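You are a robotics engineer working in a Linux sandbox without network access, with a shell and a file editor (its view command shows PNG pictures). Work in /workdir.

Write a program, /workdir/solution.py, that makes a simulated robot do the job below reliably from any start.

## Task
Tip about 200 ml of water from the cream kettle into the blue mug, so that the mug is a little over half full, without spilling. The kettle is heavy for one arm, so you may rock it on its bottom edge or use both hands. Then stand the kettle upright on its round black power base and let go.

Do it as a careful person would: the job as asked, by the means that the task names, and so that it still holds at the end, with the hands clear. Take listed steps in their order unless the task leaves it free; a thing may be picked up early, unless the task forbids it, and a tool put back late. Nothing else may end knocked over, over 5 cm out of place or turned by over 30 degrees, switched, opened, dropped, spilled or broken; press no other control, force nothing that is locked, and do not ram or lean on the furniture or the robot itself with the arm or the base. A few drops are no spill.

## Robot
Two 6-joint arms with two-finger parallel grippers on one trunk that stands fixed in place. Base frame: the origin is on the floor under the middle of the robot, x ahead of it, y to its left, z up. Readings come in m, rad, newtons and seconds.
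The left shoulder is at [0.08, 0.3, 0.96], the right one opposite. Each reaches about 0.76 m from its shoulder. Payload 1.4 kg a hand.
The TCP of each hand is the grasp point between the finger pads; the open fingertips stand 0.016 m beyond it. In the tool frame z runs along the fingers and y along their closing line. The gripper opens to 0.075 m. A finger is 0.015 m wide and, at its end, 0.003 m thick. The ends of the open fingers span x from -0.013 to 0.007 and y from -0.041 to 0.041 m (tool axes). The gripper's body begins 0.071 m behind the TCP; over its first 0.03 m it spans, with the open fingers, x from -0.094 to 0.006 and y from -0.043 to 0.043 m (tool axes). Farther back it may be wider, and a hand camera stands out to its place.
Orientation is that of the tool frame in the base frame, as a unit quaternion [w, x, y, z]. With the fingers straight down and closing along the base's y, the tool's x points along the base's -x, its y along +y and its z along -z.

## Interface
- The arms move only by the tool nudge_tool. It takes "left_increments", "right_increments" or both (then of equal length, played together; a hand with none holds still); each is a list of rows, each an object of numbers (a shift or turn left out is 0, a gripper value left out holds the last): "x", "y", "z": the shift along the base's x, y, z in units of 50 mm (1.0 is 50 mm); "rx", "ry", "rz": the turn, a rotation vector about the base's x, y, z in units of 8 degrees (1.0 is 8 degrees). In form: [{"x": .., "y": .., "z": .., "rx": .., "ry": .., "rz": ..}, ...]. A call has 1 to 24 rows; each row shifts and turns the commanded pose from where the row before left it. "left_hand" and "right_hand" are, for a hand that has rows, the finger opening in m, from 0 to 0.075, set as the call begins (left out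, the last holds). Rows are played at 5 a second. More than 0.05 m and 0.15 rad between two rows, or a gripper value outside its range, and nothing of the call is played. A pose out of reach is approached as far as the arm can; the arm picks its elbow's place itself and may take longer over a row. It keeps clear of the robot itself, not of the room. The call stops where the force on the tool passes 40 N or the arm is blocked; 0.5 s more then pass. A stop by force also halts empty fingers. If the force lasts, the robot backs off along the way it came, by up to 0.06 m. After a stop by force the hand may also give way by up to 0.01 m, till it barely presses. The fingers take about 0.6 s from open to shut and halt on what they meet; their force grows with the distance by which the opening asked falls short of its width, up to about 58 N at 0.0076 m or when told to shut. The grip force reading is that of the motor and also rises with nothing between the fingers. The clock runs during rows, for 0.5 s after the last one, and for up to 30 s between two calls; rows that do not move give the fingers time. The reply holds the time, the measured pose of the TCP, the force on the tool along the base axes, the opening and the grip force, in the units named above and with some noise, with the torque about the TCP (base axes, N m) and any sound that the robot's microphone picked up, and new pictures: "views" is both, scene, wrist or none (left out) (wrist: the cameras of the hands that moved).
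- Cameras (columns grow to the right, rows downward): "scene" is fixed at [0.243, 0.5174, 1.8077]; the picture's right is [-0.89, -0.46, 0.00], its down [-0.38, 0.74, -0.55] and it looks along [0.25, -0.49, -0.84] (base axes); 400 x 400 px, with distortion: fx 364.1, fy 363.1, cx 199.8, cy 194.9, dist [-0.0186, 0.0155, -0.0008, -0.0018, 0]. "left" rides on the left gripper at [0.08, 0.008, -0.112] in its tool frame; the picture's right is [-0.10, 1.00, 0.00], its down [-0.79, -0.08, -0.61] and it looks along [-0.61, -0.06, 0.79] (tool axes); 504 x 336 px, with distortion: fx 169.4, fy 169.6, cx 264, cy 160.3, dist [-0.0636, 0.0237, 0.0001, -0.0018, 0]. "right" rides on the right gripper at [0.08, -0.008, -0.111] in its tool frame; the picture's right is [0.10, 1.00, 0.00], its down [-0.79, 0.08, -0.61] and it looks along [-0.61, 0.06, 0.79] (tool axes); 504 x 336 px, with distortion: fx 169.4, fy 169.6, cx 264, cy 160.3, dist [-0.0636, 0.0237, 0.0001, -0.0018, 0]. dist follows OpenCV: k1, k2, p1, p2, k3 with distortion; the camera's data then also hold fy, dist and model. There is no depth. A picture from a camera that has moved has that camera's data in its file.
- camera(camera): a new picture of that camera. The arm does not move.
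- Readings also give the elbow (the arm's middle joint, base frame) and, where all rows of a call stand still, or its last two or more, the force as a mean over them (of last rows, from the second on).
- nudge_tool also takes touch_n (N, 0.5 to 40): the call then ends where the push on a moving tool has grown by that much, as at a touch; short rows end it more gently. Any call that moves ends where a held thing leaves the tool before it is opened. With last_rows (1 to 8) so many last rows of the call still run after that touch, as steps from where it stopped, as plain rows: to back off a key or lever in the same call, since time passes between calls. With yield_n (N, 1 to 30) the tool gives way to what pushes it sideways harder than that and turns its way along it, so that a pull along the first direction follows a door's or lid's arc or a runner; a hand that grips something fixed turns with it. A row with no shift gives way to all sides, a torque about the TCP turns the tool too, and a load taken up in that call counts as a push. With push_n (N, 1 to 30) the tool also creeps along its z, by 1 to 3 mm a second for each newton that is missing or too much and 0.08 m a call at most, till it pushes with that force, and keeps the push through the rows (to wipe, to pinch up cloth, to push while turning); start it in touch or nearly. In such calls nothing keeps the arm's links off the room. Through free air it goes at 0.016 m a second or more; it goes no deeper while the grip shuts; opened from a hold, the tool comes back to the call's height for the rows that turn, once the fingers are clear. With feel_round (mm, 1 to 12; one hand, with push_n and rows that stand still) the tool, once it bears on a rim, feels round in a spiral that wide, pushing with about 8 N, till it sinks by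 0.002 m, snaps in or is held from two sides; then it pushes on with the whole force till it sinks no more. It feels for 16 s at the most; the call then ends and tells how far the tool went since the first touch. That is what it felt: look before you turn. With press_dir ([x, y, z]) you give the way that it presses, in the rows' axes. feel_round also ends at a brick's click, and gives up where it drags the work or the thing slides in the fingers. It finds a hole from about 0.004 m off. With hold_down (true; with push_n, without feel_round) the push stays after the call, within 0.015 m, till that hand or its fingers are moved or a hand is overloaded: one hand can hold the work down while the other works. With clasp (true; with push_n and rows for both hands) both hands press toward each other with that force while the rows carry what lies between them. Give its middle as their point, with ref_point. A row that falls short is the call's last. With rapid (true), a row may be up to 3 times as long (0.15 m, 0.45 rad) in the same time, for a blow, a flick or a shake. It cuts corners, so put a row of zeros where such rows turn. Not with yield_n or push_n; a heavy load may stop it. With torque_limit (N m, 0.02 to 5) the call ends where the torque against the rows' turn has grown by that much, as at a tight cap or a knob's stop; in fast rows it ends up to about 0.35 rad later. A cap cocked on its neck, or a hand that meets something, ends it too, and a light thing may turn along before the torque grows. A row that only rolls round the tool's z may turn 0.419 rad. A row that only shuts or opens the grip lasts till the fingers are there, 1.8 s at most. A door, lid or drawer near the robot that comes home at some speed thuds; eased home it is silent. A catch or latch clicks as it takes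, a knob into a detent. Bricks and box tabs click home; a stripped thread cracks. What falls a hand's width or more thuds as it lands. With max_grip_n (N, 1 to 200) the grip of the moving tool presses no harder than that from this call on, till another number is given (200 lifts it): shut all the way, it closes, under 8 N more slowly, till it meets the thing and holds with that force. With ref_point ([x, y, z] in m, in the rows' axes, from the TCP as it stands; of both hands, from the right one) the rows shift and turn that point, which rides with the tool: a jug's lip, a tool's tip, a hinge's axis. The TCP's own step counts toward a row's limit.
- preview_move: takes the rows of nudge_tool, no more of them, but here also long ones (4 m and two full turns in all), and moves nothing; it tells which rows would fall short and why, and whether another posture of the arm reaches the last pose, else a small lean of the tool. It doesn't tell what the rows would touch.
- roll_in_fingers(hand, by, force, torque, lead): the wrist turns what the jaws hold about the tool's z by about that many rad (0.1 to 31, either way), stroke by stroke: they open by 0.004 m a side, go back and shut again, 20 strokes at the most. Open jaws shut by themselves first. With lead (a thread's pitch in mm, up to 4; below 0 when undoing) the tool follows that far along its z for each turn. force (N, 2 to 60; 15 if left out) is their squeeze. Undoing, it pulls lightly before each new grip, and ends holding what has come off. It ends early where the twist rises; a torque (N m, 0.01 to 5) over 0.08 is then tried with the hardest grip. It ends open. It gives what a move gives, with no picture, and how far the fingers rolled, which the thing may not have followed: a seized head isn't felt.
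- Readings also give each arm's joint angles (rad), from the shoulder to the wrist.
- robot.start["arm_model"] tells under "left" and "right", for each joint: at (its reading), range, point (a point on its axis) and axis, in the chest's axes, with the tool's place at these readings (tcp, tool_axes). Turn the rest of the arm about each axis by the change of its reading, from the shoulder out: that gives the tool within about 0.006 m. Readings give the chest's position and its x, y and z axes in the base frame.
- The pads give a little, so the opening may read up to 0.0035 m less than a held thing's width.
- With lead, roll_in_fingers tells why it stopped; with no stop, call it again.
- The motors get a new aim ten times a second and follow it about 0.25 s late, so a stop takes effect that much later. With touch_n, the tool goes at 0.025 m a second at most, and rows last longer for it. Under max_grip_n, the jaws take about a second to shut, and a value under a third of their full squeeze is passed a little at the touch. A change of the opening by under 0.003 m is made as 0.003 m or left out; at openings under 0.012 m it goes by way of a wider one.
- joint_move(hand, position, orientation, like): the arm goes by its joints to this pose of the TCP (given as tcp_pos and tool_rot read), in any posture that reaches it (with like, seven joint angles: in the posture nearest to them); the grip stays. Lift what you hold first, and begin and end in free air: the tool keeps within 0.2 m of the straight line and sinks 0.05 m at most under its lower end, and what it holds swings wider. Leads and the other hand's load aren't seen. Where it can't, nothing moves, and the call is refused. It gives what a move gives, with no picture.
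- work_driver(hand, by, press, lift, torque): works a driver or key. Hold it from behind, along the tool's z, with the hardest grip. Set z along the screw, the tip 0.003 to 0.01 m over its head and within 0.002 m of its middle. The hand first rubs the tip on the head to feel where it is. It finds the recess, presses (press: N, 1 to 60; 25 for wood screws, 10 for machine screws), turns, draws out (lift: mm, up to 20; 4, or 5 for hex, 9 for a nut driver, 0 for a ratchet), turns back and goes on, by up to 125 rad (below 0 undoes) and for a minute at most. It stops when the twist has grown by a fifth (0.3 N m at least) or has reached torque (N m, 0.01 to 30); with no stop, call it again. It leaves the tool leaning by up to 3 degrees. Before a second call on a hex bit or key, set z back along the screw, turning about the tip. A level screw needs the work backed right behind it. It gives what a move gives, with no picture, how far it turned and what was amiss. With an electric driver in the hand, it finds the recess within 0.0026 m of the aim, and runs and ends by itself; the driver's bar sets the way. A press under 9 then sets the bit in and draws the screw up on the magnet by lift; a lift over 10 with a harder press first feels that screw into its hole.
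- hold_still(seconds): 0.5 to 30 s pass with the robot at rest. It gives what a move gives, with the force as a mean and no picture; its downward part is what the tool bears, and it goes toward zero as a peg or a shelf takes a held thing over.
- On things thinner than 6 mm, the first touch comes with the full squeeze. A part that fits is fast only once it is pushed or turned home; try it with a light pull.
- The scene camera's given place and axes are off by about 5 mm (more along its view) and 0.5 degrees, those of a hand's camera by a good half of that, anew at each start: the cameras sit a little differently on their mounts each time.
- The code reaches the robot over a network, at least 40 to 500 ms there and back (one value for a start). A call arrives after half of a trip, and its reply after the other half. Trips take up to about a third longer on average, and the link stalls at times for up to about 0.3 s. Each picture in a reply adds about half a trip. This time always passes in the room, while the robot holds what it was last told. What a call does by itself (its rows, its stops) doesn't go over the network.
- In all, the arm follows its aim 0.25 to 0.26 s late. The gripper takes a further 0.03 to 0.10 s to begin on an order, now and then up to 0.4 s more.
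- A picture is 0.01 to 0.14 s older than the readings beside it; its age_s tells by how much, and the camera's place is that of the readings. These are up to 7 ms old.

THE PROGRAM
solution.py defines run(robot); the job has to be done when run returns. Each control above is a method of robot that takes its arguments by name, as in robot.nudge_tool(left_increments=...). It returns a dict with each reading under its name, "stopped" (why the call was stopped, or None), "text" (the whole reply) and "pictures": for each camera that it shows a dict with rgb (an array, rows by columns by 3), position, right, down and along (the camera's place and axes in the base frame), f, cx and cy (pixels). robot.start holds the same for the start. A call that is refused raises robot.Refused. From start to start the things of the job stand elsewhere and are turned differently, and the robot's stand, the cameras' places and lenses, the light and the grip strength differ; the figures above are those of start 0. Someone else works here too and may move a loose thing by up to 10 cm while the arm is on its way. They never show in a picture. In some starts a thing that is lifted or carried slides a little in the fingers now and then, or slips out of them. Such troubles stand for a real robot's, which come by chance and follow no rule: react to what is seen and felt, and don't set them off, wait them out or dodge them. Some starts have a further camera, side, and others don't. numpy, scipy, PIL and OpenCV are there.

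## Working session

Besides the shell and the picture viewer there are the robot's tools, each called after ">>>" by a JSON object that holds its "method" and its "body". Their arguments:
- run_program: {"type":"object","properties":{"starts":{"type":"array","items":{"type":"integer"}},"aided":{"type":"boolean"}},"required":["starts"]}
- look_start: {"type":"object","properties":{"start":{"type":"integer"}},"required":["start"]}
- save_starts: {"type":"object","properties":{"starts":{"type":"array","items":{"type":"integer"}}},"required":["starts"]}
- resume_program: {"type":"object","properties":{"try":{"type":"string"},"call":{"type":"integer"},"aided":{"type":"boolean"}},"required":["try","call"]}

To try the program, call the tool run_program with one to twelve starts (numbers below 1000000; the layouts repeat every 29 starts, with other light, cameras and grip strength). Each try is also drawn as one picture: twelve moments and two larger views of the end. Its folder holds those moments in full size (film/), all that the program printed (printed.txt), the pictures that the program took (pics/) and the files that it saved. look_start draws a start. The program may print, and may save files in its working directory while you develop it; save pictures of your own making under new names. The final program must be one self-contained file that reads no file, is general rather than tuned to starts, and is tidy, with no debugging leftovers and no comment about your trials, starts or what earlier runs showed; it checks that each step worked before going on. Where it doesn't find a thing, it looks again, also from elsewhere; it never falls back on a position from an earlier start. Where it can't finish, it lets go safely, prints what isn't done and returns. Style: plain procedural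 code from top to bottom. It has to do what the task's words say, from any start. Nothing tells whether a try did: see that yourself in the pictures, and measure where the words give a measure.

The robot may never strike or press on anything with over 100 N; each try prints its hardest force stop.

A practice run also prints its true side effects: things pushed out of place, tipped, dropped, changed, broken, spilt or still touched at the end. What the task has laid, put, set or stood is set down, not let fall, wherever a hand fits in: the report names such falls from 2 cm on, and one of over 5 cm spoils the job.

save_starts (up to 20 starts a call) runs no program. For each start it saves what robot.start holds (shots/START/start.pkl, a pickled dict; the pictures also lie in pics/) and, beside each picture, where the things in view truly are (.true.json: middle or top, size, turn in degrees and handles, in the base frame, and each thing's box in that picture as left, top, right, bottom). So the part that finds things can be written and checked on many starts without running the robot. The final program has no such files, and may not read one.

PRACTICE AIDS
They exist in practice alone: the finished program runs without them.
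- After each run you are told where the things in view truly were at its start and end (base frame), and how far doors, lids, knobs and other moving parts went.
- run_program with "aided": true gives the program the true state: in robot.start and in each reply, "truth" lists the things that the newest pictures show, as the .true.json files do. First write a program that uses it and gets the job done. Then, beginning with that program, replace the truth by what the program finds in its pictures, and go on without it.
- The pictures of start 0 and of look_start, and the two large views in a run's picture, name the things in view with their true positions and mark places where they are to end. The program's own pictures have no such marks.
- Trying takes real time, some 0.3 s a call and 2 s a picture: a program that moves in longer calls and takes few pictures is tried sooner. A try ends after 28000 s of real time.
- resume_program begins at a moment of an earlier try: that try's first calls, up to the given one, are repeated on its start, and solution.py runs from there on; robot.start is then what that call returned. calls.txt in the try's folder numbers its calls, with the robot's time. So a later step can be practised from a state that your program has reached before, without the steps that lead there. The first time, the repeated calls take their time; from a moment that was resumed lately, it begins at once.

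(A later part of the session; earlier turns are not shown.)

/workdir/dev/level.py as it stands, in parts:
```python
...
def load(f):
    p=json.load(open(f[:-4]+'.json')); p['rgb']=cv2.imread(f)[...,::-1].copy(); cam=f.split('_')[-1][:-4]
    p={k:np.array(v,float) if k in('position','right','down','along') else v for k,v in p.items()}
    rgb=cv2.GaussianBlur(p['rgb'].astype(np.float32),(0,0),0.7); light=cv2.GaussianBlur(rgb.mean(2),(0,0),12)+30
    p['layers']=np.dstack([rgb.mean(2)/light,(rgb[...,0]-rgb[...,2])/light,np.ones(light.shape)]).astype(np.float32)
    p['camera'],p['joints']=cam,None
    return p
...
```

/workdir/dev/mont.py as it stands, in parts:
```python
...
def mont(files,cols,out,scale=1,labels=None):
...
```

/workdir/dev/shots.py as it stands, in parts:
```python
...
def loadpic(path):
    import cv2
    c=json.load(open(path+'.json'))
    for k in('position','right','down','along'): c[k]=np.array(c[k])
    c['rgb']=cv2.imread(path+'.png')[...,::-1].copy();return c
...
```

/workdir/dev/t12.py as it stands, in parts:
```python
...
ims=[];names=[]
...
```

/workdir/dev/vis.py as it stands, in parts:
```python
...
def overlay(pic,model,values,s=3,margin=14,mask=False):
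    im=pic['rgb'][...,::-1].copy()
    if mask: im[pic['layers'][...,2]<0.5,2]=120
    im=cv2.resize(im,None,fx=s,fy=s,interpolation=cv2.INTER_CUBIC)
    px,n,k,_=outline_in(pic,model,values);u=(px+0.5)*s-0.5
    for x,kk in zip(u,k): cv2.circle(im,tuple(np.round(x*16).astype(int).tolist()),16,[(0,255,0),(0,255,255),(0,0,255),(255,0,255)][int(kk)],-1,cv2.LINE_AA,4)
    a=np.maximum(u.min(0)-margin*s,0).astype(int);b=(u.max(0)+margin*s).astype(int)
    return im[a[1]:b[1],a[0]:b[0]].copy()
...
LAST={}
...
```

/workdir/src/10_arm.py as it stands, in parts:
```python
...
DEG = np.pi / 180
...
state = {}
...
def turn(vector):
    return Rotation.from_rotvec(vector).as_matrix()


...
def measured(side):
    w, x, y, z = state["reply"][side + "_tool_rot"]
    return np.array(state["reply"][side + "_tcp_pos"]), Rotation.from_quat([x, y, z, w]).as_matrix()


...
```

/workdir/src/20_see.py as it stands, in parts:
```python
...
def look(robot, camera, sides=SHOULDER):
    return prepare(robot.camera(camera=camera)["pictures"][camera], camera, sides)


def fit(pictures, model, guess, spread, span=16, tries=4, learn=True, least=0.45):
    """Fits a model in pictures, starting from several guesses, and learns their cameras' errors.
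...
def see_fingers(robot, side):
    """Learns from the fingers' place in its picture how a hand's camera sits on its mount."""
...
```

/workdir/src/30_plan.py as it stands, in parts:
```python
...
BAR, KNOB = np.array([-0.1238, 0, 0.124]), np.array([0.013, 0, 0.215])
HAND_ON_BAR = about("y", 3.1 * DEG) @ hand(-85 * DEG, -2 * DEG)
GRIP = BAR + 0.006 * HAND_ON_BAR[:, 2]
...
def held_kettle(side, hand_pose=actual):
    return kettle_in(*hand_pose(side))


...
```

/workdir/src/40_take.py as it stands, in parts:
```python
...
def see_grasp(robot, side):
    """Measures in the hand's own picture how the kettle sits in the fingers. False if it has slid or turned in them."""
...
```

View /workdir/runs/074_start219/film.png

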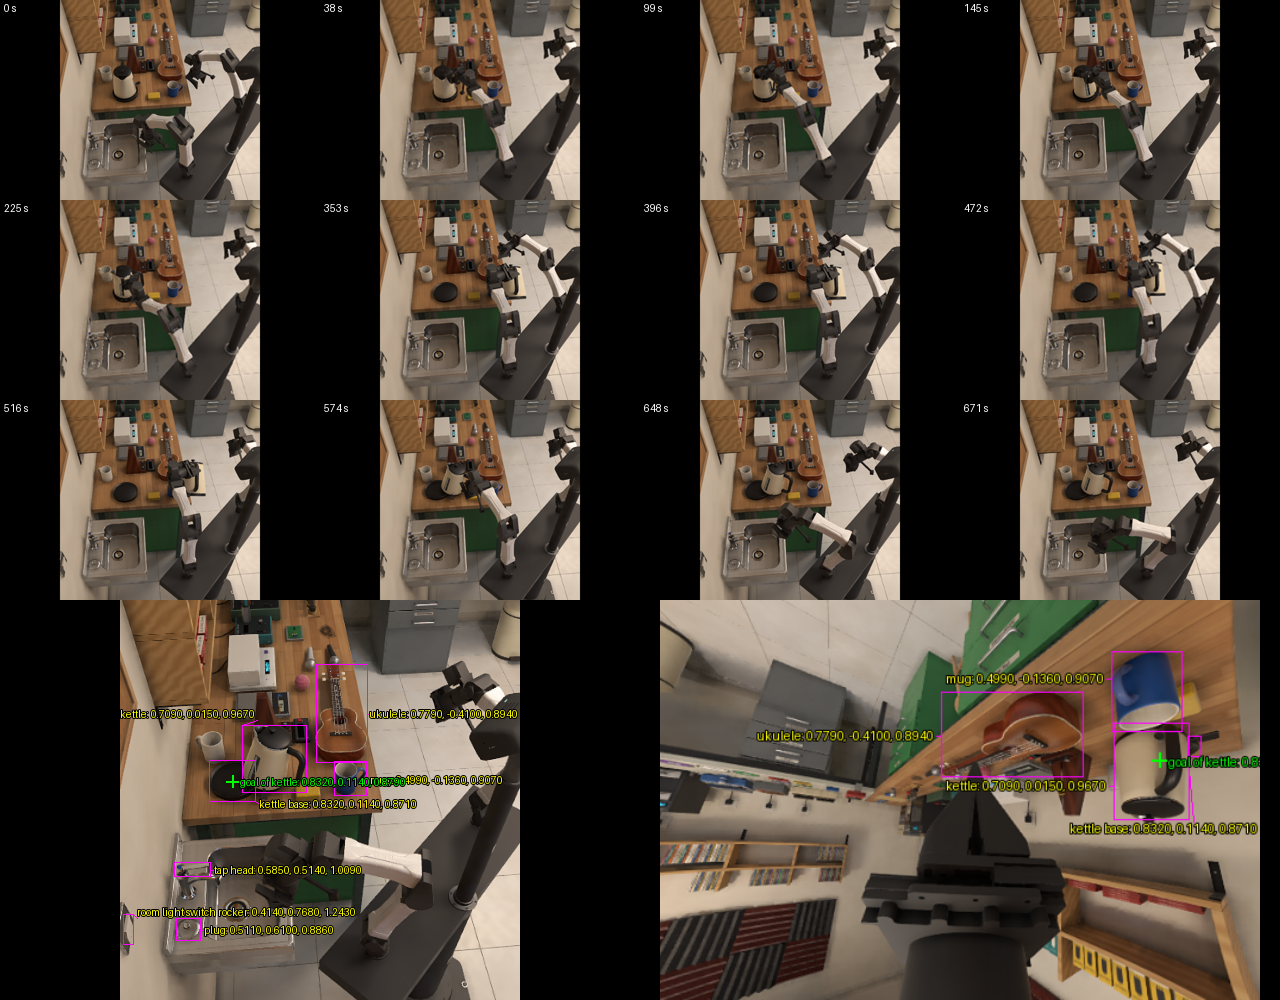

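```bash
cd /workdir && cat runs/074_start219/calls.txt | awk '{printf "%s:%s:%s  ", $1, $2, substr($4,1,3)} END {print ""}' | fold -w 200; ls runs/074_start219/pics | grep png | sed 's/.png//' | tr '\n' ' '
```

```text
1:1.1:joi  2:3.9:nud  3:7.2:nud  4:7.7:cam  5:9.2:joi  6:11.8:nud  7:15.0:nud  8:15.5:cam  9:16.3:cam  10:23.1:nud  11:23.7:cam  12:25.8:cam  13:29.1:nud  14:29.6:cam  15:31.2:cam  16:37.5:nud  17:38.
9:nud  18:39.4:cam  19:44.6:nud  20:47.3:nud  21:50.7:nud  22:54.8:nud  23:56.4:nud  24:59.0:nud  25:62.1:nud  26:65.9:nud  27:71.9:nud  28:73.1:nud  29:73.6:cam  30:75.8:cam  31:80.7:nud  32:81.2:cam
  33:83.3:cam  34:91.5:nud  35:92.8:nud  36:93.3:cam  37:98.9:nud  38:101.5:nud  39:105.3:nud  40:108.5:nud  41:110.2:nud  42:112.8:nud  43:115.9:nud  44:119.9:nud  45:125.8:nud  46:127.0:nud  47:127.
6:cam  48:129.9:cam  49:133.3:nud  50:133.8:cam  51:135.2:cam  52:142.8:nud  53:144.1:nud  54:144.7:cam  55:147.0:cam  56:154.3:nud  57:156.9:nud  58:160.4:nud  59:163.3:nud  60:165.0:nud  61:167.2:nu
d  62:170.3:nud  63:174.3:nud  64:180.2:nud  65:181.5:nud  66:182.0:cam  67:184.2:cam  68:189.1:nud  69:189.6:cam  70:191.1:cam  71:197.3:nud  72:198.7:nud  73:199.2:cam  74:204.3:nud  75:207.2:nud  7
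6:210.8:nud  77:213.7:nud  78:215.4:nud  79:218.2:nud  80:221.2:nud  81:225.2:nud  82:231.1:nud  83:232.4:nud  84:233.0:cam  85:235.3:cam  86:241.4:nud  87:242.0:cam  88:257.4:nud  89:258.0:cam  90:25
8.9:cam  91:259.6:cam  92:262.9:nud  93:263.4:cam  94:264.2:cam  95:265.1:cam  96:271.7:nud  97:275.9:nud  98:276.6:cam  99:278.2:cam  100:281.6:nud  101:282.2:cam  102:284.2:cam  103:289.2:nud  104:2
91.6:nud  105:293.2:nud  106:294.9:nud  107:295.4:cam  108:300.2:nud  109:301.9:nud  110:304.3:nud  111:304.9:cam  112:308.9:nud  113:309.5:cam  114:317.2:nud  115:317.8:cam  116:323.4:nud  117:324.7:
joi  118:326.0:joi  119:327.3:joi  120:328.6:joi  121:329.9:joi  122:331.3:joi  123:332.5:joi  124:333.8:joi  125:335.1:joi  126:336.3:joi  127:336.9:cam  128:345.0:nud  129:345.4:cam  130:346.2:cam  
131:347.0:cam  132:349.6:joi  133:350.9:joi  134:351.4:cam  135:352.3:cam  136:353.0:cam  137:357.9:joi  138:358.4:cam  139:359.2:cam  140:360.0:cam  141:364.6:joi  142:365.9:joi  143:367.1:joi  144:3
68.5:joi  145:369.0:cam  146:369.7:cam  147:370.5:cam  148:371.5:cam  149:378.5:nud  150:379.8:joi  151:380.2:cam  152:387.8:nud  153:388.2:cam  154:389.1:cam  155:389.8:cam  156:392.2:joi  157:393.4:
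joi  158:393.9:cam  159:394.8:cam  160:395.6:cam  161:398.8:joi  162:399.3:cam  163:400.1:cam  164:400.9:cam  165:404.3:joi  166:405.8:joi  167:407.0:joi  168:408.3:joi  169:408.9:cam  170:409.7:cam  
171:410.5:cam  172:411.4:cam  173:417.9:nud  174:419.2:joi  175:419.7:cam  176:427.0:nud  177:428.7:nud  178:430.4:nud  179:432.1:nud  180:432.7:cam  181:433.6:cam  182:434.4:cam  183:436.7:joi  184:4
37.9:joi  185:438.5:cam  186:439.3:cam  187:440.0:cam  188:443.2:joi  189:443.7:cam  190:444.5:cam  191:445.2:cam  192:448.6:joi  193:450.0:joi  194:451.4:joi  195:452.7:joi  196:453.2:cam  197:453.9:
cam  198:454.7:cam  199:455.7:cam  200:462.4:nud  201:463.7:joi  202:464.2:cam  203:472.5:nud  204:474.1:nud  205:475.8:nud  206:477.4:nud  207:477.9:cam  208:478.6:cam  209:479.4:cam  210:482.2:joi  
211:483.5:joi  212:484.0:cam  213:484.9:cam  214:485.6:cam  215:490.1:joi  216:490.6:cam  217:491.5:cam  218:492.3:cam  219:496.9:joi  220:498.3:joi  221:499.5:joi  222:500.8:joi  223:501.3:cam  224:5
02.1:cam  225:502.8:cam  226:503.9:cam  227:510.6:nud  228:512.4:nud  229:512.9:cam  230:516.1:cam  231:518.3:joi  232:519.6:joi  233:520.9:joi  234:522.1:joi  235:523.4:joi  236:524.6:joi  237:526.0:
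joi  238:527.3:joi  239:528.7:joi  240:530.0:joi  241:531.2:joi  242:531.7:cam  243:538.3:nud  244:544.2:nud  245:547.6:nud  246:548.1:cam  247:549.3:cam  248:552.0:nud  249:554.1:nud  250:557.8:nud  
251:560.0:nud  252:566.0:nud  253:568.0:nud  254:568.5:cam  255:573.5:nud  256:574.0:cam  257:576.6:cam  258:579.1:cam  259:584.6:nud  260:585.1:cam  261:587.5:cam  262:593.9:nud  263:594.5:cam  264:5
97.2:cam  265:601.0:cam  266:605.1:nud  267:605.6:cam  268:608.2:cam  269:612.7:cam  270:619.7:nud  271:620.2:cam  272:623.0:cam  273:626.3:cam  274:635.1:nud  275:635.6:cam  276:638.0:cam  277:641.1:
cam  278:647.1:nud  279:647.6:cam  280:650.0:cam  281:653.2:cam  282:658.8:nud  283:659.3:cam  284:661.5:cam  285:664.4:cam  286:669.3:nud  287:670.9:nud  
000_left 000_right 000_scene 000_side 005_left 010_right 011_scene 014_scene 015_left 018_scene 019_left 023_scene 039_scene 040_left 043_scene 044_left 048_scene 064_scene 065_left 067_scene 068_left 072_scene 073_side 087_scene 088_left 090_scene 091_left 094_scene 107_scene 108_left 110_scene 113_scene 114_side 115_right 117_scene 118_side 119_right 122_scene 123_left 125_scene 126_left 131_scene 135_left 137_left 140_left 153_left 155_scene 156_side 157_right 160_right 161_side 162_scene 164_right 165_side 166_scene 171_right 172_right 173_right 174_right 178_left 180_scene 181_side 182_right 185_right 186_side 187_scene 189_right 190_side 191_scene 196_right 197_right 198_right 199_right 202_left 208_scene 209_side 210_right 213_right 214_side 215_scene 217_right 218_side 219_scene 224_right 225_right 226_right 227_right 230_left 236_scene 237_side 238_right 241_right 242_side 243_scene 245_right 246_side 247_scene 252_right 253_right 254_right 255_right 258_left 259_scene 271_scene 275_scene 276_side 283_scene 285_scene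 286_side 287_left 289_scene 290_side 292_scene 293_side 294_left 296_scene 297_side 298_right 300_scene 301_side 302_left 304_scene 305_side 306_right 308_scene 309_side 310_left 312_scene 313_side 314_right 
```

```bash
cd /workdir && P=runs/074_start219/pics; python dev/m.py a 3 0.95 $P/123_left.png $P/126_left.png $P/135_left.png $P/137_left.png $P/140_left.png $P/153_left.png $P/160_right.png $P/164_right.png $P/161_side.png $P/258_left.png $P/178_left.png $P/162_scene.png; cat dev/rep.py | head -70; cat src/dbg.py | head -100
```

```text
exec(open('/workdir/dev/vis.py').read())
for f in ('40_take','50_carry','60_pour'): exec(compile(open(f'/workdir/src/{f}.py').read(),f,'exec'))
_d=open('/workdir/src/dbg.py').read()
exec(_d[_d.index('LOG = []'):_d.index('def DEBUG_FIT')]); exec(_d[_d.index('def fv('):_d.index('def TELL')])
def DEBUG_SAY(*a): pass
DEBUG_TEXT=TELL=DEBUG_POUR=DEBUG_SAY
CACHE={}
def index(run):
    if run not in CACHE:
        calls=[int(l.split()[0]) for l in open(f'/workdir/runs/{run}/calls.txt') if l.split()[-1]=='camera']
        files=sorted(f[:-4] for f in glob.glob(f'/workdir/runs/{run}/pics/*.png') if not os.path.basename(f).startswith('000'))
        S=pickle.load(open(f'/workdir/runs/{run}/states.pkl','rb')); calls=[c for c in calls if c in S]
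        CACHE[run]=dict(zip(calls,files[-len(calls):])),S
    return CACHE[run]
def cams(run): return {n:f.split('_')[-1] for n,f in index(run)[0].items()}
def restore(run,n):
    S=index(run)[1]; state.update(pickle.loads(S[n])); TRUTH[:]=state.get('truth') or state['reply'].get('truth',[])
def pic(run,n,**k):
    f=index(run)[0][n]; return prepare(loadpic(f),f.split('_')[-1],**k)
class Replay:
    "gives the saved pictures nearest to call n"
    def __init__(s,run,n): s.run,s.n=run,n; restore(run,n)
    def camera(s,camera):
        m=min((m for m,c in cams(s.run).items() if c==camera),key=lambda m:abs(m-s.n)); return {'pictures':{camera:loadpic(index(s.run)[0][m])}}


import pickle
np.set_printoptions(precision=3, suppress=True, linewidth=170)
LOG = []; FITS = []; TRUTH = []
def fmt(v, n=1): return '[' + ' '.join(f'{x:.{n}f}' for x in v) + ']'
def truth():
    T = {}
    for t in TRUTH:
        if t['name'] == 'mug' and t['centre'][0] > 0.72: continue
        T[t['name']] = t
    return T
def true_kettle():
    k = truth()['kettle']; a = k['yaw'] * DEG
    return np.r_[k['centre'][:2], 0.876] - 0.0315 * unit(a), a
def true_pose():
    T = truth(); A, B = [], []
    for n, key, p in (('kettle', 'centre', (-0.0315, 0, 0.098)), ('kettle', 'handles', (-0.1255, 0, 0.113)), ('kettle lid', 'pivot', (-0.0617, 0, 0.199)),
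                      ('kettle lid', 'centre', (-0.0037, -0.0005, 0.199)), ('kettle switch', 'pivot', (-0.036, 0.0625, 0.022)), ('kettle switch', 'centre', (-0.0555, 0.0963, 0.022))):
        if n in T and (key == 'pivot' or abs(T[n].get('now', 0)) < 0.5): A.append(p); B.append(np.reshape(T[n][key], -1))
    if len(A) < 2: return None
    if len(A) == 2:
        k = T['kettle']; K = kettle_axes((k['yaw'] + 180) * DEG, k['tilt'] * DEG); return B[0] - K @ A[0], K
    A, B = np.array(A), np.array(B); K = Rotation.align_vectors(B - B.mean(0), A - A.mean(0))[0].as_matrix()
    return B.mean(0) - K @ A.mean(0), K
def angles(K):
    y = K[:, 1]; sp = bearing(y) - np.pi / 2; M = about('z', -sp) @ K
    return np.array([wrap(sp), np.arctan2(M[0, 2], M[0, 0]), np.arcsin(y[2])]) / DEG
def true_mug():
    k = truth()['mug']; a = k['yaw'] * DEG
    return np.r_[k['centre'][:2], 0.86] - 0.019 * unit(a), a
def DEBUG_FIT(pictures, model, values, prior, found, in_sight):
    n = 48; d = values - prior
    s = f"  fit{len(FITS)} {model.__name__[:9]} " + ' '.join(f"{p['camera'][:2]}{fmt(values[CAMERAS[p['camera']][:6]] / DEG) if p['camera'] in SHOULDER else ''}q{found[k]:.2f}/{in_sight[k]:.2f}" for k, p in enumerate(pictures))
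    s += f" d{fmt(d[n:] * 1000, 0)}"
    if model is standing_kettle and 'kettle' in truth(): c, a = true_kettle(); s += f" err{fmt((values[n:n+2] - c[:2]) * 1000, 0)}{wrap(values[n+2] - a - np.pi) / DEG:.0f}"
    if VERBOSE: print(s)
    else: say(s)
    FITS.append(1)
    if len(POUR) > 2 and model in (standing_mug, tipped_kettle) and len(FITS) % 5 and found[-1] > 0.6: return
    for k, p in enumerate(pictures):
        px, _, kinds, _ = outline_in(p, model, values); z = 2 if p['f'] < 250 else 3
        im = p['rgb'][..., ::-1].copy(); im[p['layers'][..., 2] < 0.5, 2] = 110; im = cv2.resize(im, None, fx=z, fy=z, interpolation=cv2.INTER_CUBIC); u = (px + 0.5) * z - 0.5
        for x, kk in zip(u, kinds): cv2.circle(im, tuple(np.round(x * 16).astype(int).tolist()), 16, [(0, 255, 0), (0, 255, 255), (0, 0, 255), (255, 0, 255)][int(kk)], -1, cv2.LINE_AA, 4)
        lo = np.clip(u.min(0) - 50, 0, [im.shape[1] - 50, im.shape[0] - 50]).astype(int); hi = np.maximum(u.max(0) + 50, lo + 50).astype(int)
        cv2.imwrite(f"fit{len(FITS)-1:02d}_{p['camera']}.jpg", im[lo[1]:hi[1], lo[0]:hi[0]])
VERBOSE = False
def DEBUG_SAY(robot, side, tag=''):
    r = state["reply"]; p, R = actual(side); w = sent(side); T = truth()
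    s = f"{tag} #{robot.n} t{r['clock']:.0f} e{fmt((p-w[0])*1000,0)} r{fmt(turn_of(R@w[1].T)/DEG,0)} w{grip_width(side)*1000:.1f} lag{np.linalg.norm(state[side]['told'][0] - measured(side)[0]) * 1000:.0f}"
    s += f" F{fmt(r[side + '_force'], 0)}"
    k = T.get('kettle')
    if k: s += f" K{fmt(true_kettle()[0][:2],3)} y{k['yaw']:.0f} t{k['tilt']}"
    k = T.get('kettle base')
    if k: s += f" B{fmt(k['centre'][:2],3)} y{k['yaw']:.0f}"
    for n in ('kettle lid', 'kettle switch'):
        if n in T and abs(T[n]['now']) > 0.5: s += f" {n[7:]}{T[n]['now']}"
    say(s)
def fv(v): return fmt(v[:3] * 1000, 0) + fmt(wrap(v[3:]) / DEG)
def TELL(robot, side, tag=''):
    if TRUTH: robot.camera(camera='scene')
    DEBUG_SAY(robot, side, tag); tp = true_pose() if TRUTH else None
    if tp: h = held_kettle(side); say('    true', fmt(angles(tp[1])), 'true-held', fv(lip_values(*tp) - lip_values(*h)), 'toe', fmt((tp[0] + tp[1] @ TOE - h[0] - h[1] @ TOE) * 1000, 0), 'toe on base', fmt((tp[0] + tp[1] @ TOE - np.r_[truth().get('kettle base', {'centre': state['kettle']})['centre'][:2], FOOT]) @ about('z', angles(tp[1])[0] * DEG) * 1000, 0))
STATES = {}
RESUMED = None
class Spy:
    def __init__(self, robot):
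        self.robot, self.start, self.Refused, self.n = robot, robot.start, robot.Refused, RESUMED[0] if RESUMED else 0
    def __getattr__(self, name):
        def call(*a, **k):
            r = getattr(self.robot, name)(*a, **k); self.n += 1
            if 'truth' in r: TRUTH[:] = r['truth']
            STATES[self.n] = pickle.dumps({k: v for k, v in state.items() if k not in ('reply', 'pictures')} | {'reply': {k: v for k, v in (r if 'clock' in r and 'left_tcp_pos' in r else state['reply']).items() if k != 'pictures'}})
            pickle.dump(STATES, open('states.pkl', 'wb'))
            return r
        return call
def begin(robot):
    state["reply"] = robot.start; TRUTH[:] = robot.start.get('truth', [])
    if RESUMED: state.update(pickle.loads(RESUMED[1]))
    return Spy(robot)
POUR = []
def DEBUG_POUR(robot, side, picture, tilt, bias):
    level = state['level'] if state['level_seen'] else None
    held = lip_values(*held_kettle(side)); tp = true_pose() if TRUTH else None
    POUR.append(({k: v for k, v in picture.items() if k != 'layers'}, state['mug'], state['errors'], held + bias, tilt, level)); pickle.dump(POUR, open('pour.pkl', 'wb'))
    s = f"pour #{robot.n} t{tilt / DEG:.1f} seen{(held + bias)[4] / DEG:.1f} lip{fmt((held + bias - np.r_[state['mug'][:2], BENCH, 0, 0, 0])[:3] @ about('z', state['spout']) * 1000, 0)} lev{-1 if level is None else level * 1000:.1f}:{state.get('score', 0):.2f} s{state.get('streak', 0):.2f} g{state.get('grain', 0) * 1000:.0f} w{grip_width(side) * 1000:.1f}"
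    if tp and 'mug' in truth(): s += f" true{fmt((lip_values(*tp)[:3] - true_mug()[0]) @ about('z', state['spout']) * 1000, 0)}"
    say(s)
def say(*a): print(*a, file=open('log.txt', 'a'))
DEBUG_TEXT = say
main = run
def run(robot): main(begin(robot))
```

View /workdir/view/a.png

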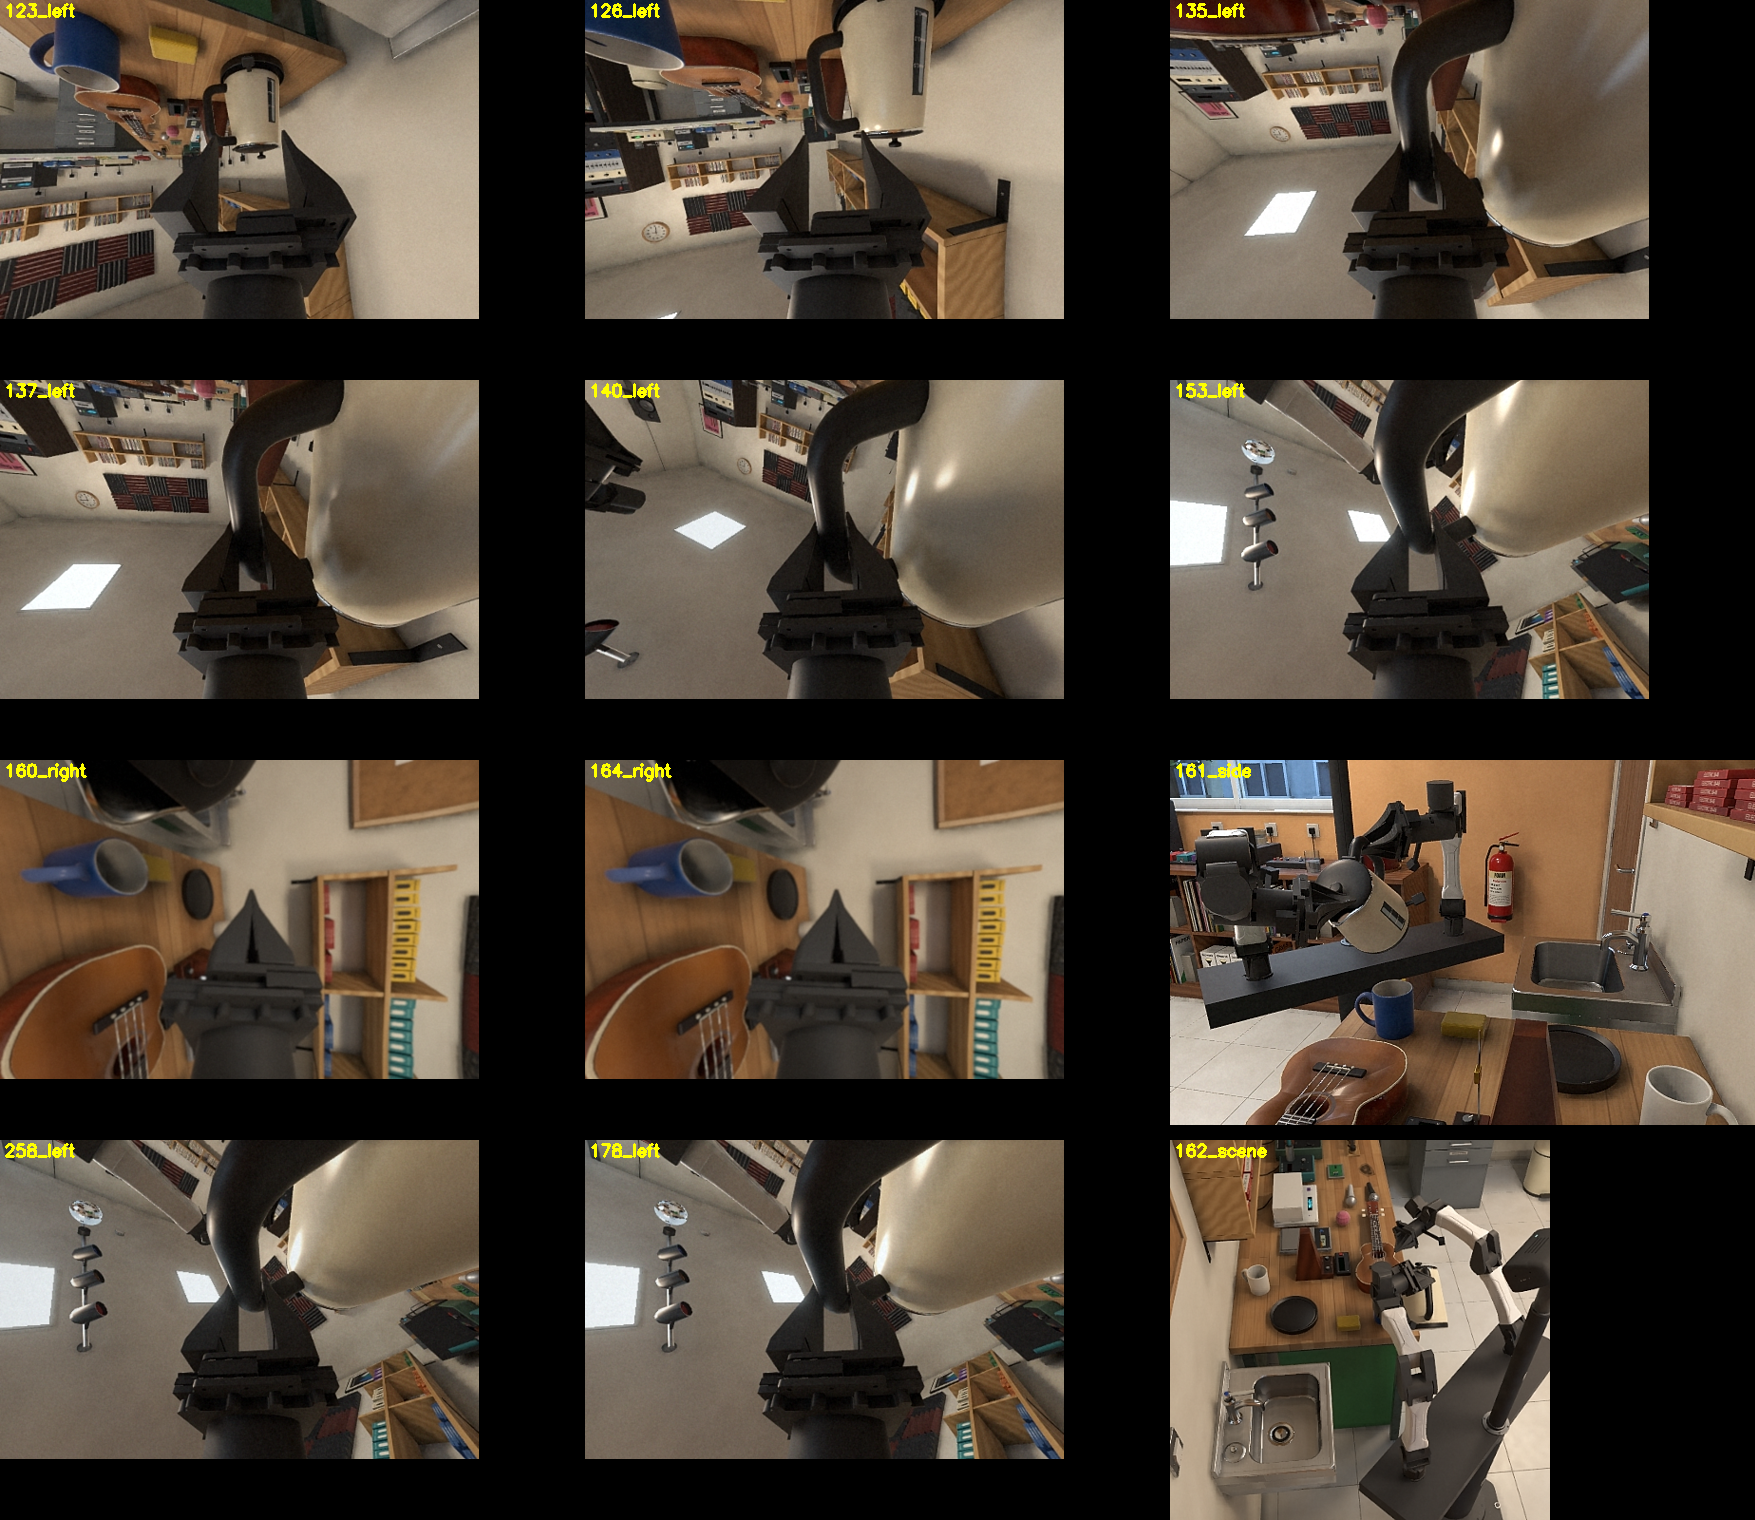

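>>> {"method": "save_starts", "body": {"starts": [219]}}

```text
shots/219: start.pkl, pics/000_scene.true.json, pics/000_right.true.json, pics/000_left.true.json, pics/000_side.true.json
```

```bash
cd /workdir && cat dev/vis.py | head -60; cat dev/mont.py; sed -n '/^def see_grasp/,/^def shut_on/p' src/40_take.py; sed -n '/^def fit(/,/^def see_fingers/p' src/20_see.py
```

```text
import sys,glob,pickle,json,os; sys.path.insert(0,'/workdir/dev')
for f in sorted(glob.glob('/workdir/src/[1-3]*.py')): exec(compile(open(f).read(),f,'exec'))
from shots import load,loadpic
from mont import mont
np.set_printoptions(precision=4,suppress=True,linewidth=170)
def tk(T):
    k=T['kettle'];a=k['yaw']*DEG;return np.r_[np.array(k['centre'][:2])-0.0315*unit(a)[:2],wrap(a+np.pi),0,0]
def tm(T):
    k=T['mug'];a=k['yaw']*DEG;return np.r_[np.array(k['centre'][:2])-0.019*unit(a)[:2],a]
def wristpic(path,width=0.075):
    "a saved wrist picture; the hand's pose is rebuilt from the camera's"
    c=loadpic(path);side=path.split('_')[-1];sg=1 if side=='left' else -1
    M=np.array([[-0.10*sg,1,0],[-0.79,-0.08*sg,-0.61],[-0.61,-0.06*sg,0.79]]).T
    u,_,v=np.linalg.svd(np.c_[c['right'],c['down'],c['along']]@M.T);R=u@v
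    p=c['position']-R@[0.08,0.008*sg,-0.112];q=Rotation.from_matrix(R).as_quat()
    other='right' if sg==1 else 'left'
    state['reply']={side+'_tcp_pos':p,side+'_tool_rot':q[[3,0,1,2]],side+'_grip_width':width,other+'_tcp_pos':[0.0,-0.7*sg,0.8],other+'_tool_rot':[0,0,1,0],other+'_grip_width':0.075}
    return prepare(c,side)
def overlay(pic,model,values,s=3,margin=14,mask=False):
    im=pic['rgb'][...,::-1].copy()
    if mask: im[pic['layers'][...,2]<0.5,2]=120
    im=cv2.resize(im,None,fx=s,fy=s,interpolation=cv2.INTER_CUBIC)
    px,n,k,_=outline_in(pic,model,values);u=(px+0.5)*s-0.5
    for x,kk in zip(u,k): cv2.circle(im,tuple(np.round(x*16).astype(int).tolist()),16,[(0,255,0),(0,255,255),(0,0,255),(255,0,255)][int(kk)],-1,cv2.LINE_AA,4)
    a=np.maximum(u.min(0)-margin*s,0).astype(int);b=(u.max(0)+margin*s).astype(int)
    return im[a[1]:b[1],a[0]:b[0]].copy()
def reset(): state['errors'],state['doubt']=np.zeros(48),np.diag(np.r_[HAND_DOUBT,HAND_DOUBT,FIXED_DOUBT,FIXED_DOUBT]**2)
reset()
LAST={}
def DEBUG_FIT(*a): LAST['fit']=a
import sys, cv2, numpy as np, os
def mont(files,cols,out,scale=1,labels=None):
    ims=[cv2.imread(f) if isinstance(f,str) else f for f in files]
    ims=[cv2.resize(i,None,fx=scale,fy=scale,interpolation=cv2.INTER_CUBIC) for i in ims]
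    h=max(i.shape[0] for i in ims);w=max(i.shape[1] for i in ims)
    rows=(len(ims)+cols-1)//cols
    M=np.zeros((rows*h,cols*w,3),np.uint8)
    for n,i in enumerate(ims):
        if labels is not None: cv2.putText(i,str(labels[n]),(4,16),0,0.55,(0,255,255),2)
        M[n//cols*h:n//cols*h+i.shape[0],n%cols*w:n%cols*w+i.shape[1]]=i
    cv2.imwrite(out,M)
def see_grasp(robot, side):
    """Measures in the hand's own picture how the kettle sits in the fingers. False if it has slid or turned in them."""
    origin, axes = held_kettle(side)

    def kettle_in_hand(values):
        turned = axes @ turn(values[3:])
        return [(kettle_outline, origin + axes @ (BAR + values[:3]) - turned @ BAR, turned)]

    values = fit([look(robot, side, [side])], kettle_in_hand, np.zeros(6), [0.002, 0.008, 0.012, 0.25, 0.06, 0.25], 8, 24, False, 0.5)
    if values is not None:
        note_grasp(side, *kettle_in_hand(values)[0][1:])
    miss, spin = state["grasp"][0] - GRIP, turn_of(state["grasp"][1] @ HAND_ON_BAR.T)
    DEBUG_TEXT("  grasp", np.round(miss * 1000), np.round(spin / DEG, 1), grip_width(side))
    return holds_handle(side) and grip_width(side) < 0.0243 and miss[1:].max() < 0.011 and flat(spin) < 8 * DEG


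def shut_on_handle(robot, side):
def fit(pictures, model, guess, spread, span=16, tries=4, learn=True, least=0.45):
    """Fits a model in pictures, starting from several guesses, and learns their cameras' errors.

    Gives the model's values, or None if the last picture doesn't show it. Others that don't are left out."""
    prior, random, best = np.r_[state["errors"], guess], np.random.default_rng(0), None
    doubt = np.diag(np.r_[np.zeros(48), spread] ** 2)
    doubt[:48, :48] = state["doubt"] * learn
    for picture in pictures:
        if learn and picture["joints"] is not None:
            doubt[CAMERAS[picture["camera"]][:6], CAMERAS[picture["camera"]][:6]] += JOINT_PLAY**2
    for trial in range(tries):
        loose = trial % 2
        values, rest = random.multivariate_normal(prior, 0.3 * (trial > 1) * doubt, check_valid="ignore"), doubt
        for picture in pictures:
            values, rest = shifted(picture, model, values, rest, best_shift(picture, model, values, span)[0])
        values, rest, found, in_sight = refine(pictures, model, values, prior, doubt * 4**loose, (14, 14, 9) * loose + (6, 4, 3, 2, 2))
        if best is None or found @ in_sight > best[2] @ best[3] + 0.02:
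            best = values, rest, found, in_sight
        if best[2].min() > 0.75:
            break
    values, rest, found, in_sight = best
    DEBUG_FIT(pictures, model, values, prior, found, in_sight)
    shown = np.minimum(found / least, in_sight / 0.22)
    if shown[:-1].min(initial=1) < 1:
        worst = np.argmin(shown[:-1])
        return fit(pictures[:worst] + pictures[worst + 1:], model, guess, spread, span, tries, learn, least)
    if shown[-1] < 1:
        return None
    if learn:
        state["errors"], state["doubt"] = values[:48], rest[:48, :48]
    return values[48:]


def see_fingers(robot, side):
```

```bash
cd /workdir && cat > dev/g1.py <<'EOF'
exec(open('/workdir/dev/rep.py').read())
import time
S=pickle.load(open('/workdir/shots/219/start.pkl','rb'))
state['reply']=S; P0,R0=measured('left'); c=S['pictures']['left']
Mp=R0.T@(np.array(c['position'])-P0); MA=R0.T@np.c_[c['right'],c['down'],c['along']]
def wp(f,width):
    c=loadpic(f); u,_,v=np.linalg.svd(np.c_[c['right'],c['down'],c['along']]@MA.T); R=u@v; p=c['position']-R@Mp
    state['reply']={**S,'left_tcp_pos':p,'left_tool_rot':Rotation.from_matrix(R).as_quat()[[3,0,1,2]],'left_grip_width':width}
    return c
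class Rb:
    def __init__(s,c): s.c=c
    def camera(s,camera): return {'pictures':{camera:s.c}}
D='/workdir/runs/074_start219/pics/'
if __name__=='__main__':
    see_fingers(Rb(wp(D+'005_left',0.075)),'left')
    state['grasp']=GRIP,HAND_ON_BAR
    DEBUG_TEXT=print; ims=[];names=[]
    for n in (135,137,140,153,178,202,230,258):
        t=time.time(); ok=see_grasp(Rb(wp(D+f'{n}_left',0.0225)),'left'); a=LAST['fit']; print(n,ok,a[4],a[5],a[2][48:],f'{time.time()-t:.1f}s')
        ims.append(overlay(a[0][0],a[1],a[2],2,20)[:640,:560]); names.append(n)
    mont(ims,4,'/workdir/view/a.png',0.8,names)
EOF
python dev/g1.py
```

```text
  grasp [ 1. -1. -4.] [-0.6  0.3  0.7] 0.0225
135 True [0.8352] [0.3093] [-0.0012  0.0015  0.0038  0.0098 -0.006  -0.012 ] 0.1s
  grasp [ 1. -0. -4.] [-0.9  0.5 -0.2] 0.0225
137 True [0.723] [0.3093] [-0.0001 -0.0014  0.0006  0.0062 -0.0025  0.0156] 1.3s
  grasp [ 1. -2. -3.] [-0.7  0.9  0.9] 0.0225
140 True [0.7952] [0.3125] [ 0.0001  0.0021 -0.001  -0.0042 -0.0076 -0.0192] 0.1s
  grasp [ 1. -2. -3.] [-0.7  0.9  0.9] 0.0225
153 True [0.4641] [0.3196] [ 0.0003  0.0165 -0.007  -0.141   0.0625 -0.2404] 1.3s
  grasp [ 1. -2. -3.] [-0.7  0.9  0.9] 0.0225
178 True [0.3961] [0.3229] [-0.0003 -0.0006  0.0033  0.094   0.0045 -0.1339] 1.3s
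  grasp [ 1. -2. -3.] [-0.7  0.9  0.9] 0.0225
202 True [0.3153] [0.3093] [-0.0004  0.0019 -0.0031 -0.0501  0.0033 -0.0891] 1.3s
  grasp [ 1. -2. -3.] [-0.7  0.9  0.9] 0.0225
230 True [0.3134] [0.3163] [-0.      0.0023 -0.0021 -0.0734  0.0068 -0.1093] 1.3s
  grasp [ 1. -2. -3.] [-0.7  0.9  0.9] 0.0225
258 True [0.3016] [0.3711] [-0.0008 -0.0027  0.0215  0.0103  0.0174 -0.0688] 1.3s
```

View /workdir/view/a.png

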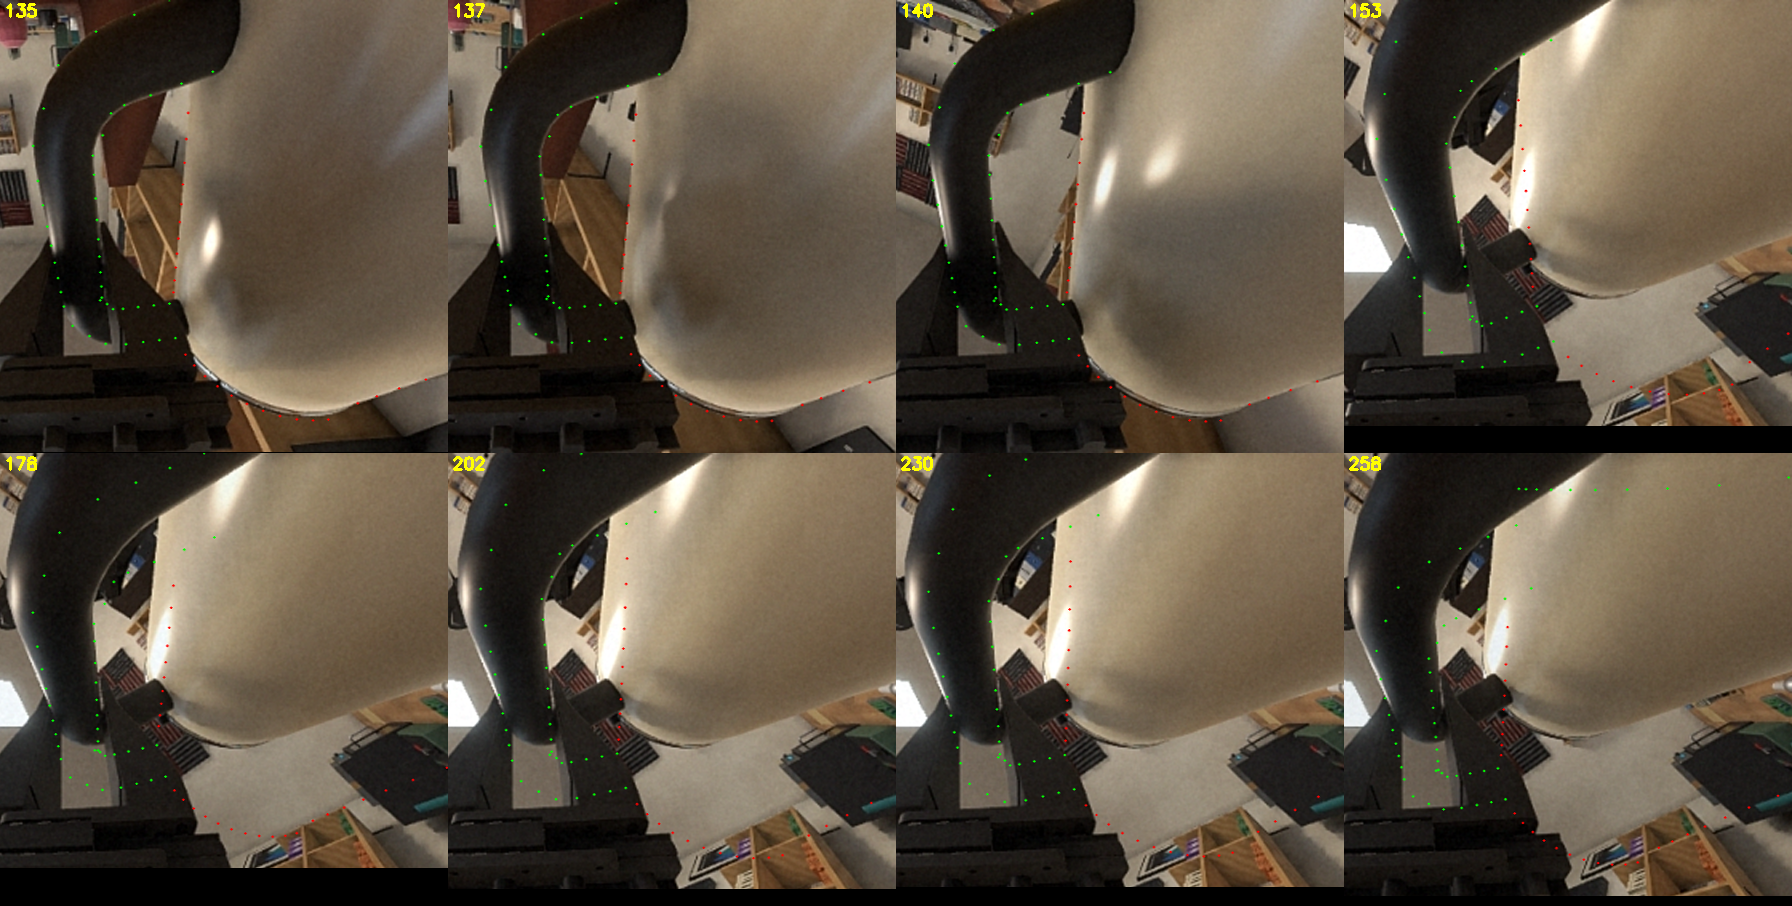

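```bash
cd /workdir && cat > dev/g2.py <<'EOF'
exec(open('/workdir/dev/g1.py').read().split("if __name__")[0])
see_fingers(Rb(wp(D+'005_left',0.075)),'left')
state['grasp']=GRIP,HAND_ON_BAR
ims=[];names=[]
for n in (140,153,178,258):
    p=look(Rb(wp(D+f'{n}_left',0.0225)),'left',['left']); origin,axes=held_kettle('left')
    def kih(values):
        turned = axes @ turn(values[3:])
        return [(kettle_outline, origin + axes @ (BAR + values[:3]) - turned @ BAR, turned)]
    res=[]
    for rx in range(-60,61,15):
        for rz in (-20,0,20):
            fit([p],kih,np.r_[0,0,0,rx*DEG,0,rz*DEG],[0.002,0.008,0.012,0.15,0.06,0.2],8,4,False,0.5); a=LAST['fit']; res.append((a[4][0],a[5][0],rx,rz,a))
    res.sort(key=lambda r:-r[0]*r[1])
    for r in res[:4]: print(n,f'{r[0]:.2f} {r[1]:.2f}',r[2],r[3],np.round(r[4][2][48:51]*1000),np.round(r[4][2][51:]/DEG))
    a=res[0][4]; ims.append(overlay(p,kih,a[2],2,20)[:640,:560]); names.append(n)
mont(ims,4,'/workdir/view/a.png',0.8,names)
EOF
python dev/g2.py
```

```text
140 0.81 0.31 -15 0 [-1.  3.  4.] [ 0. -1. -1.]
140 0.81 0.31 15 0 [-1.  3.  3.] [ 1. -1. -1.]
140 0.80 0.31 0 0 [-1.  3.  3.] [ 0. -1. -1.]
140 0.79 0.31 -30 0 [-1.  3.  4.] [ 0. -1. -1.]
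153 0.68 0.50 15 -20 [ -2.   1. -11.] [ 23.   7. -19.]
153 0.64 0.47 0 -20 [-1. -1. -6.] [ 23.   8. -19.]
153 0.44 0.38 30 20 [ -2.  -9. -13.] [43. -0.  6.]
153 0.29 0.55 60 -20 [-0. -5.  9.] [ 63.  -2. -38.]
178 0.71 0.51 15 -20 [ -2.   3. -12.] [ 25.   6. -21.]
178 0.55 0.34 0 -20 [-4. 11. -6.] [  8.  -0. -20.]
178 0.52 0.34 0 20 [-3. 10. -6.] [  8.   0. -20.]
178 0.27 0.64 45 -20 [-5. -6. 17.] [ 45.   4. -23.]
258 0.61 0.48 15 -20 [ -1.   4. -12.] [ 27.   7. -23.]
258 0.58 0.49 30 -20 [-1.  0. -7.] [ 28.   8. -23.]
258 0.49 0.49 0 20 [ -0.   9. -14.] [ 28.   8. -24.]
258 0.50 0.47 -15 20 [-3.  1. -7.] [ 26.   5. -23.]
```

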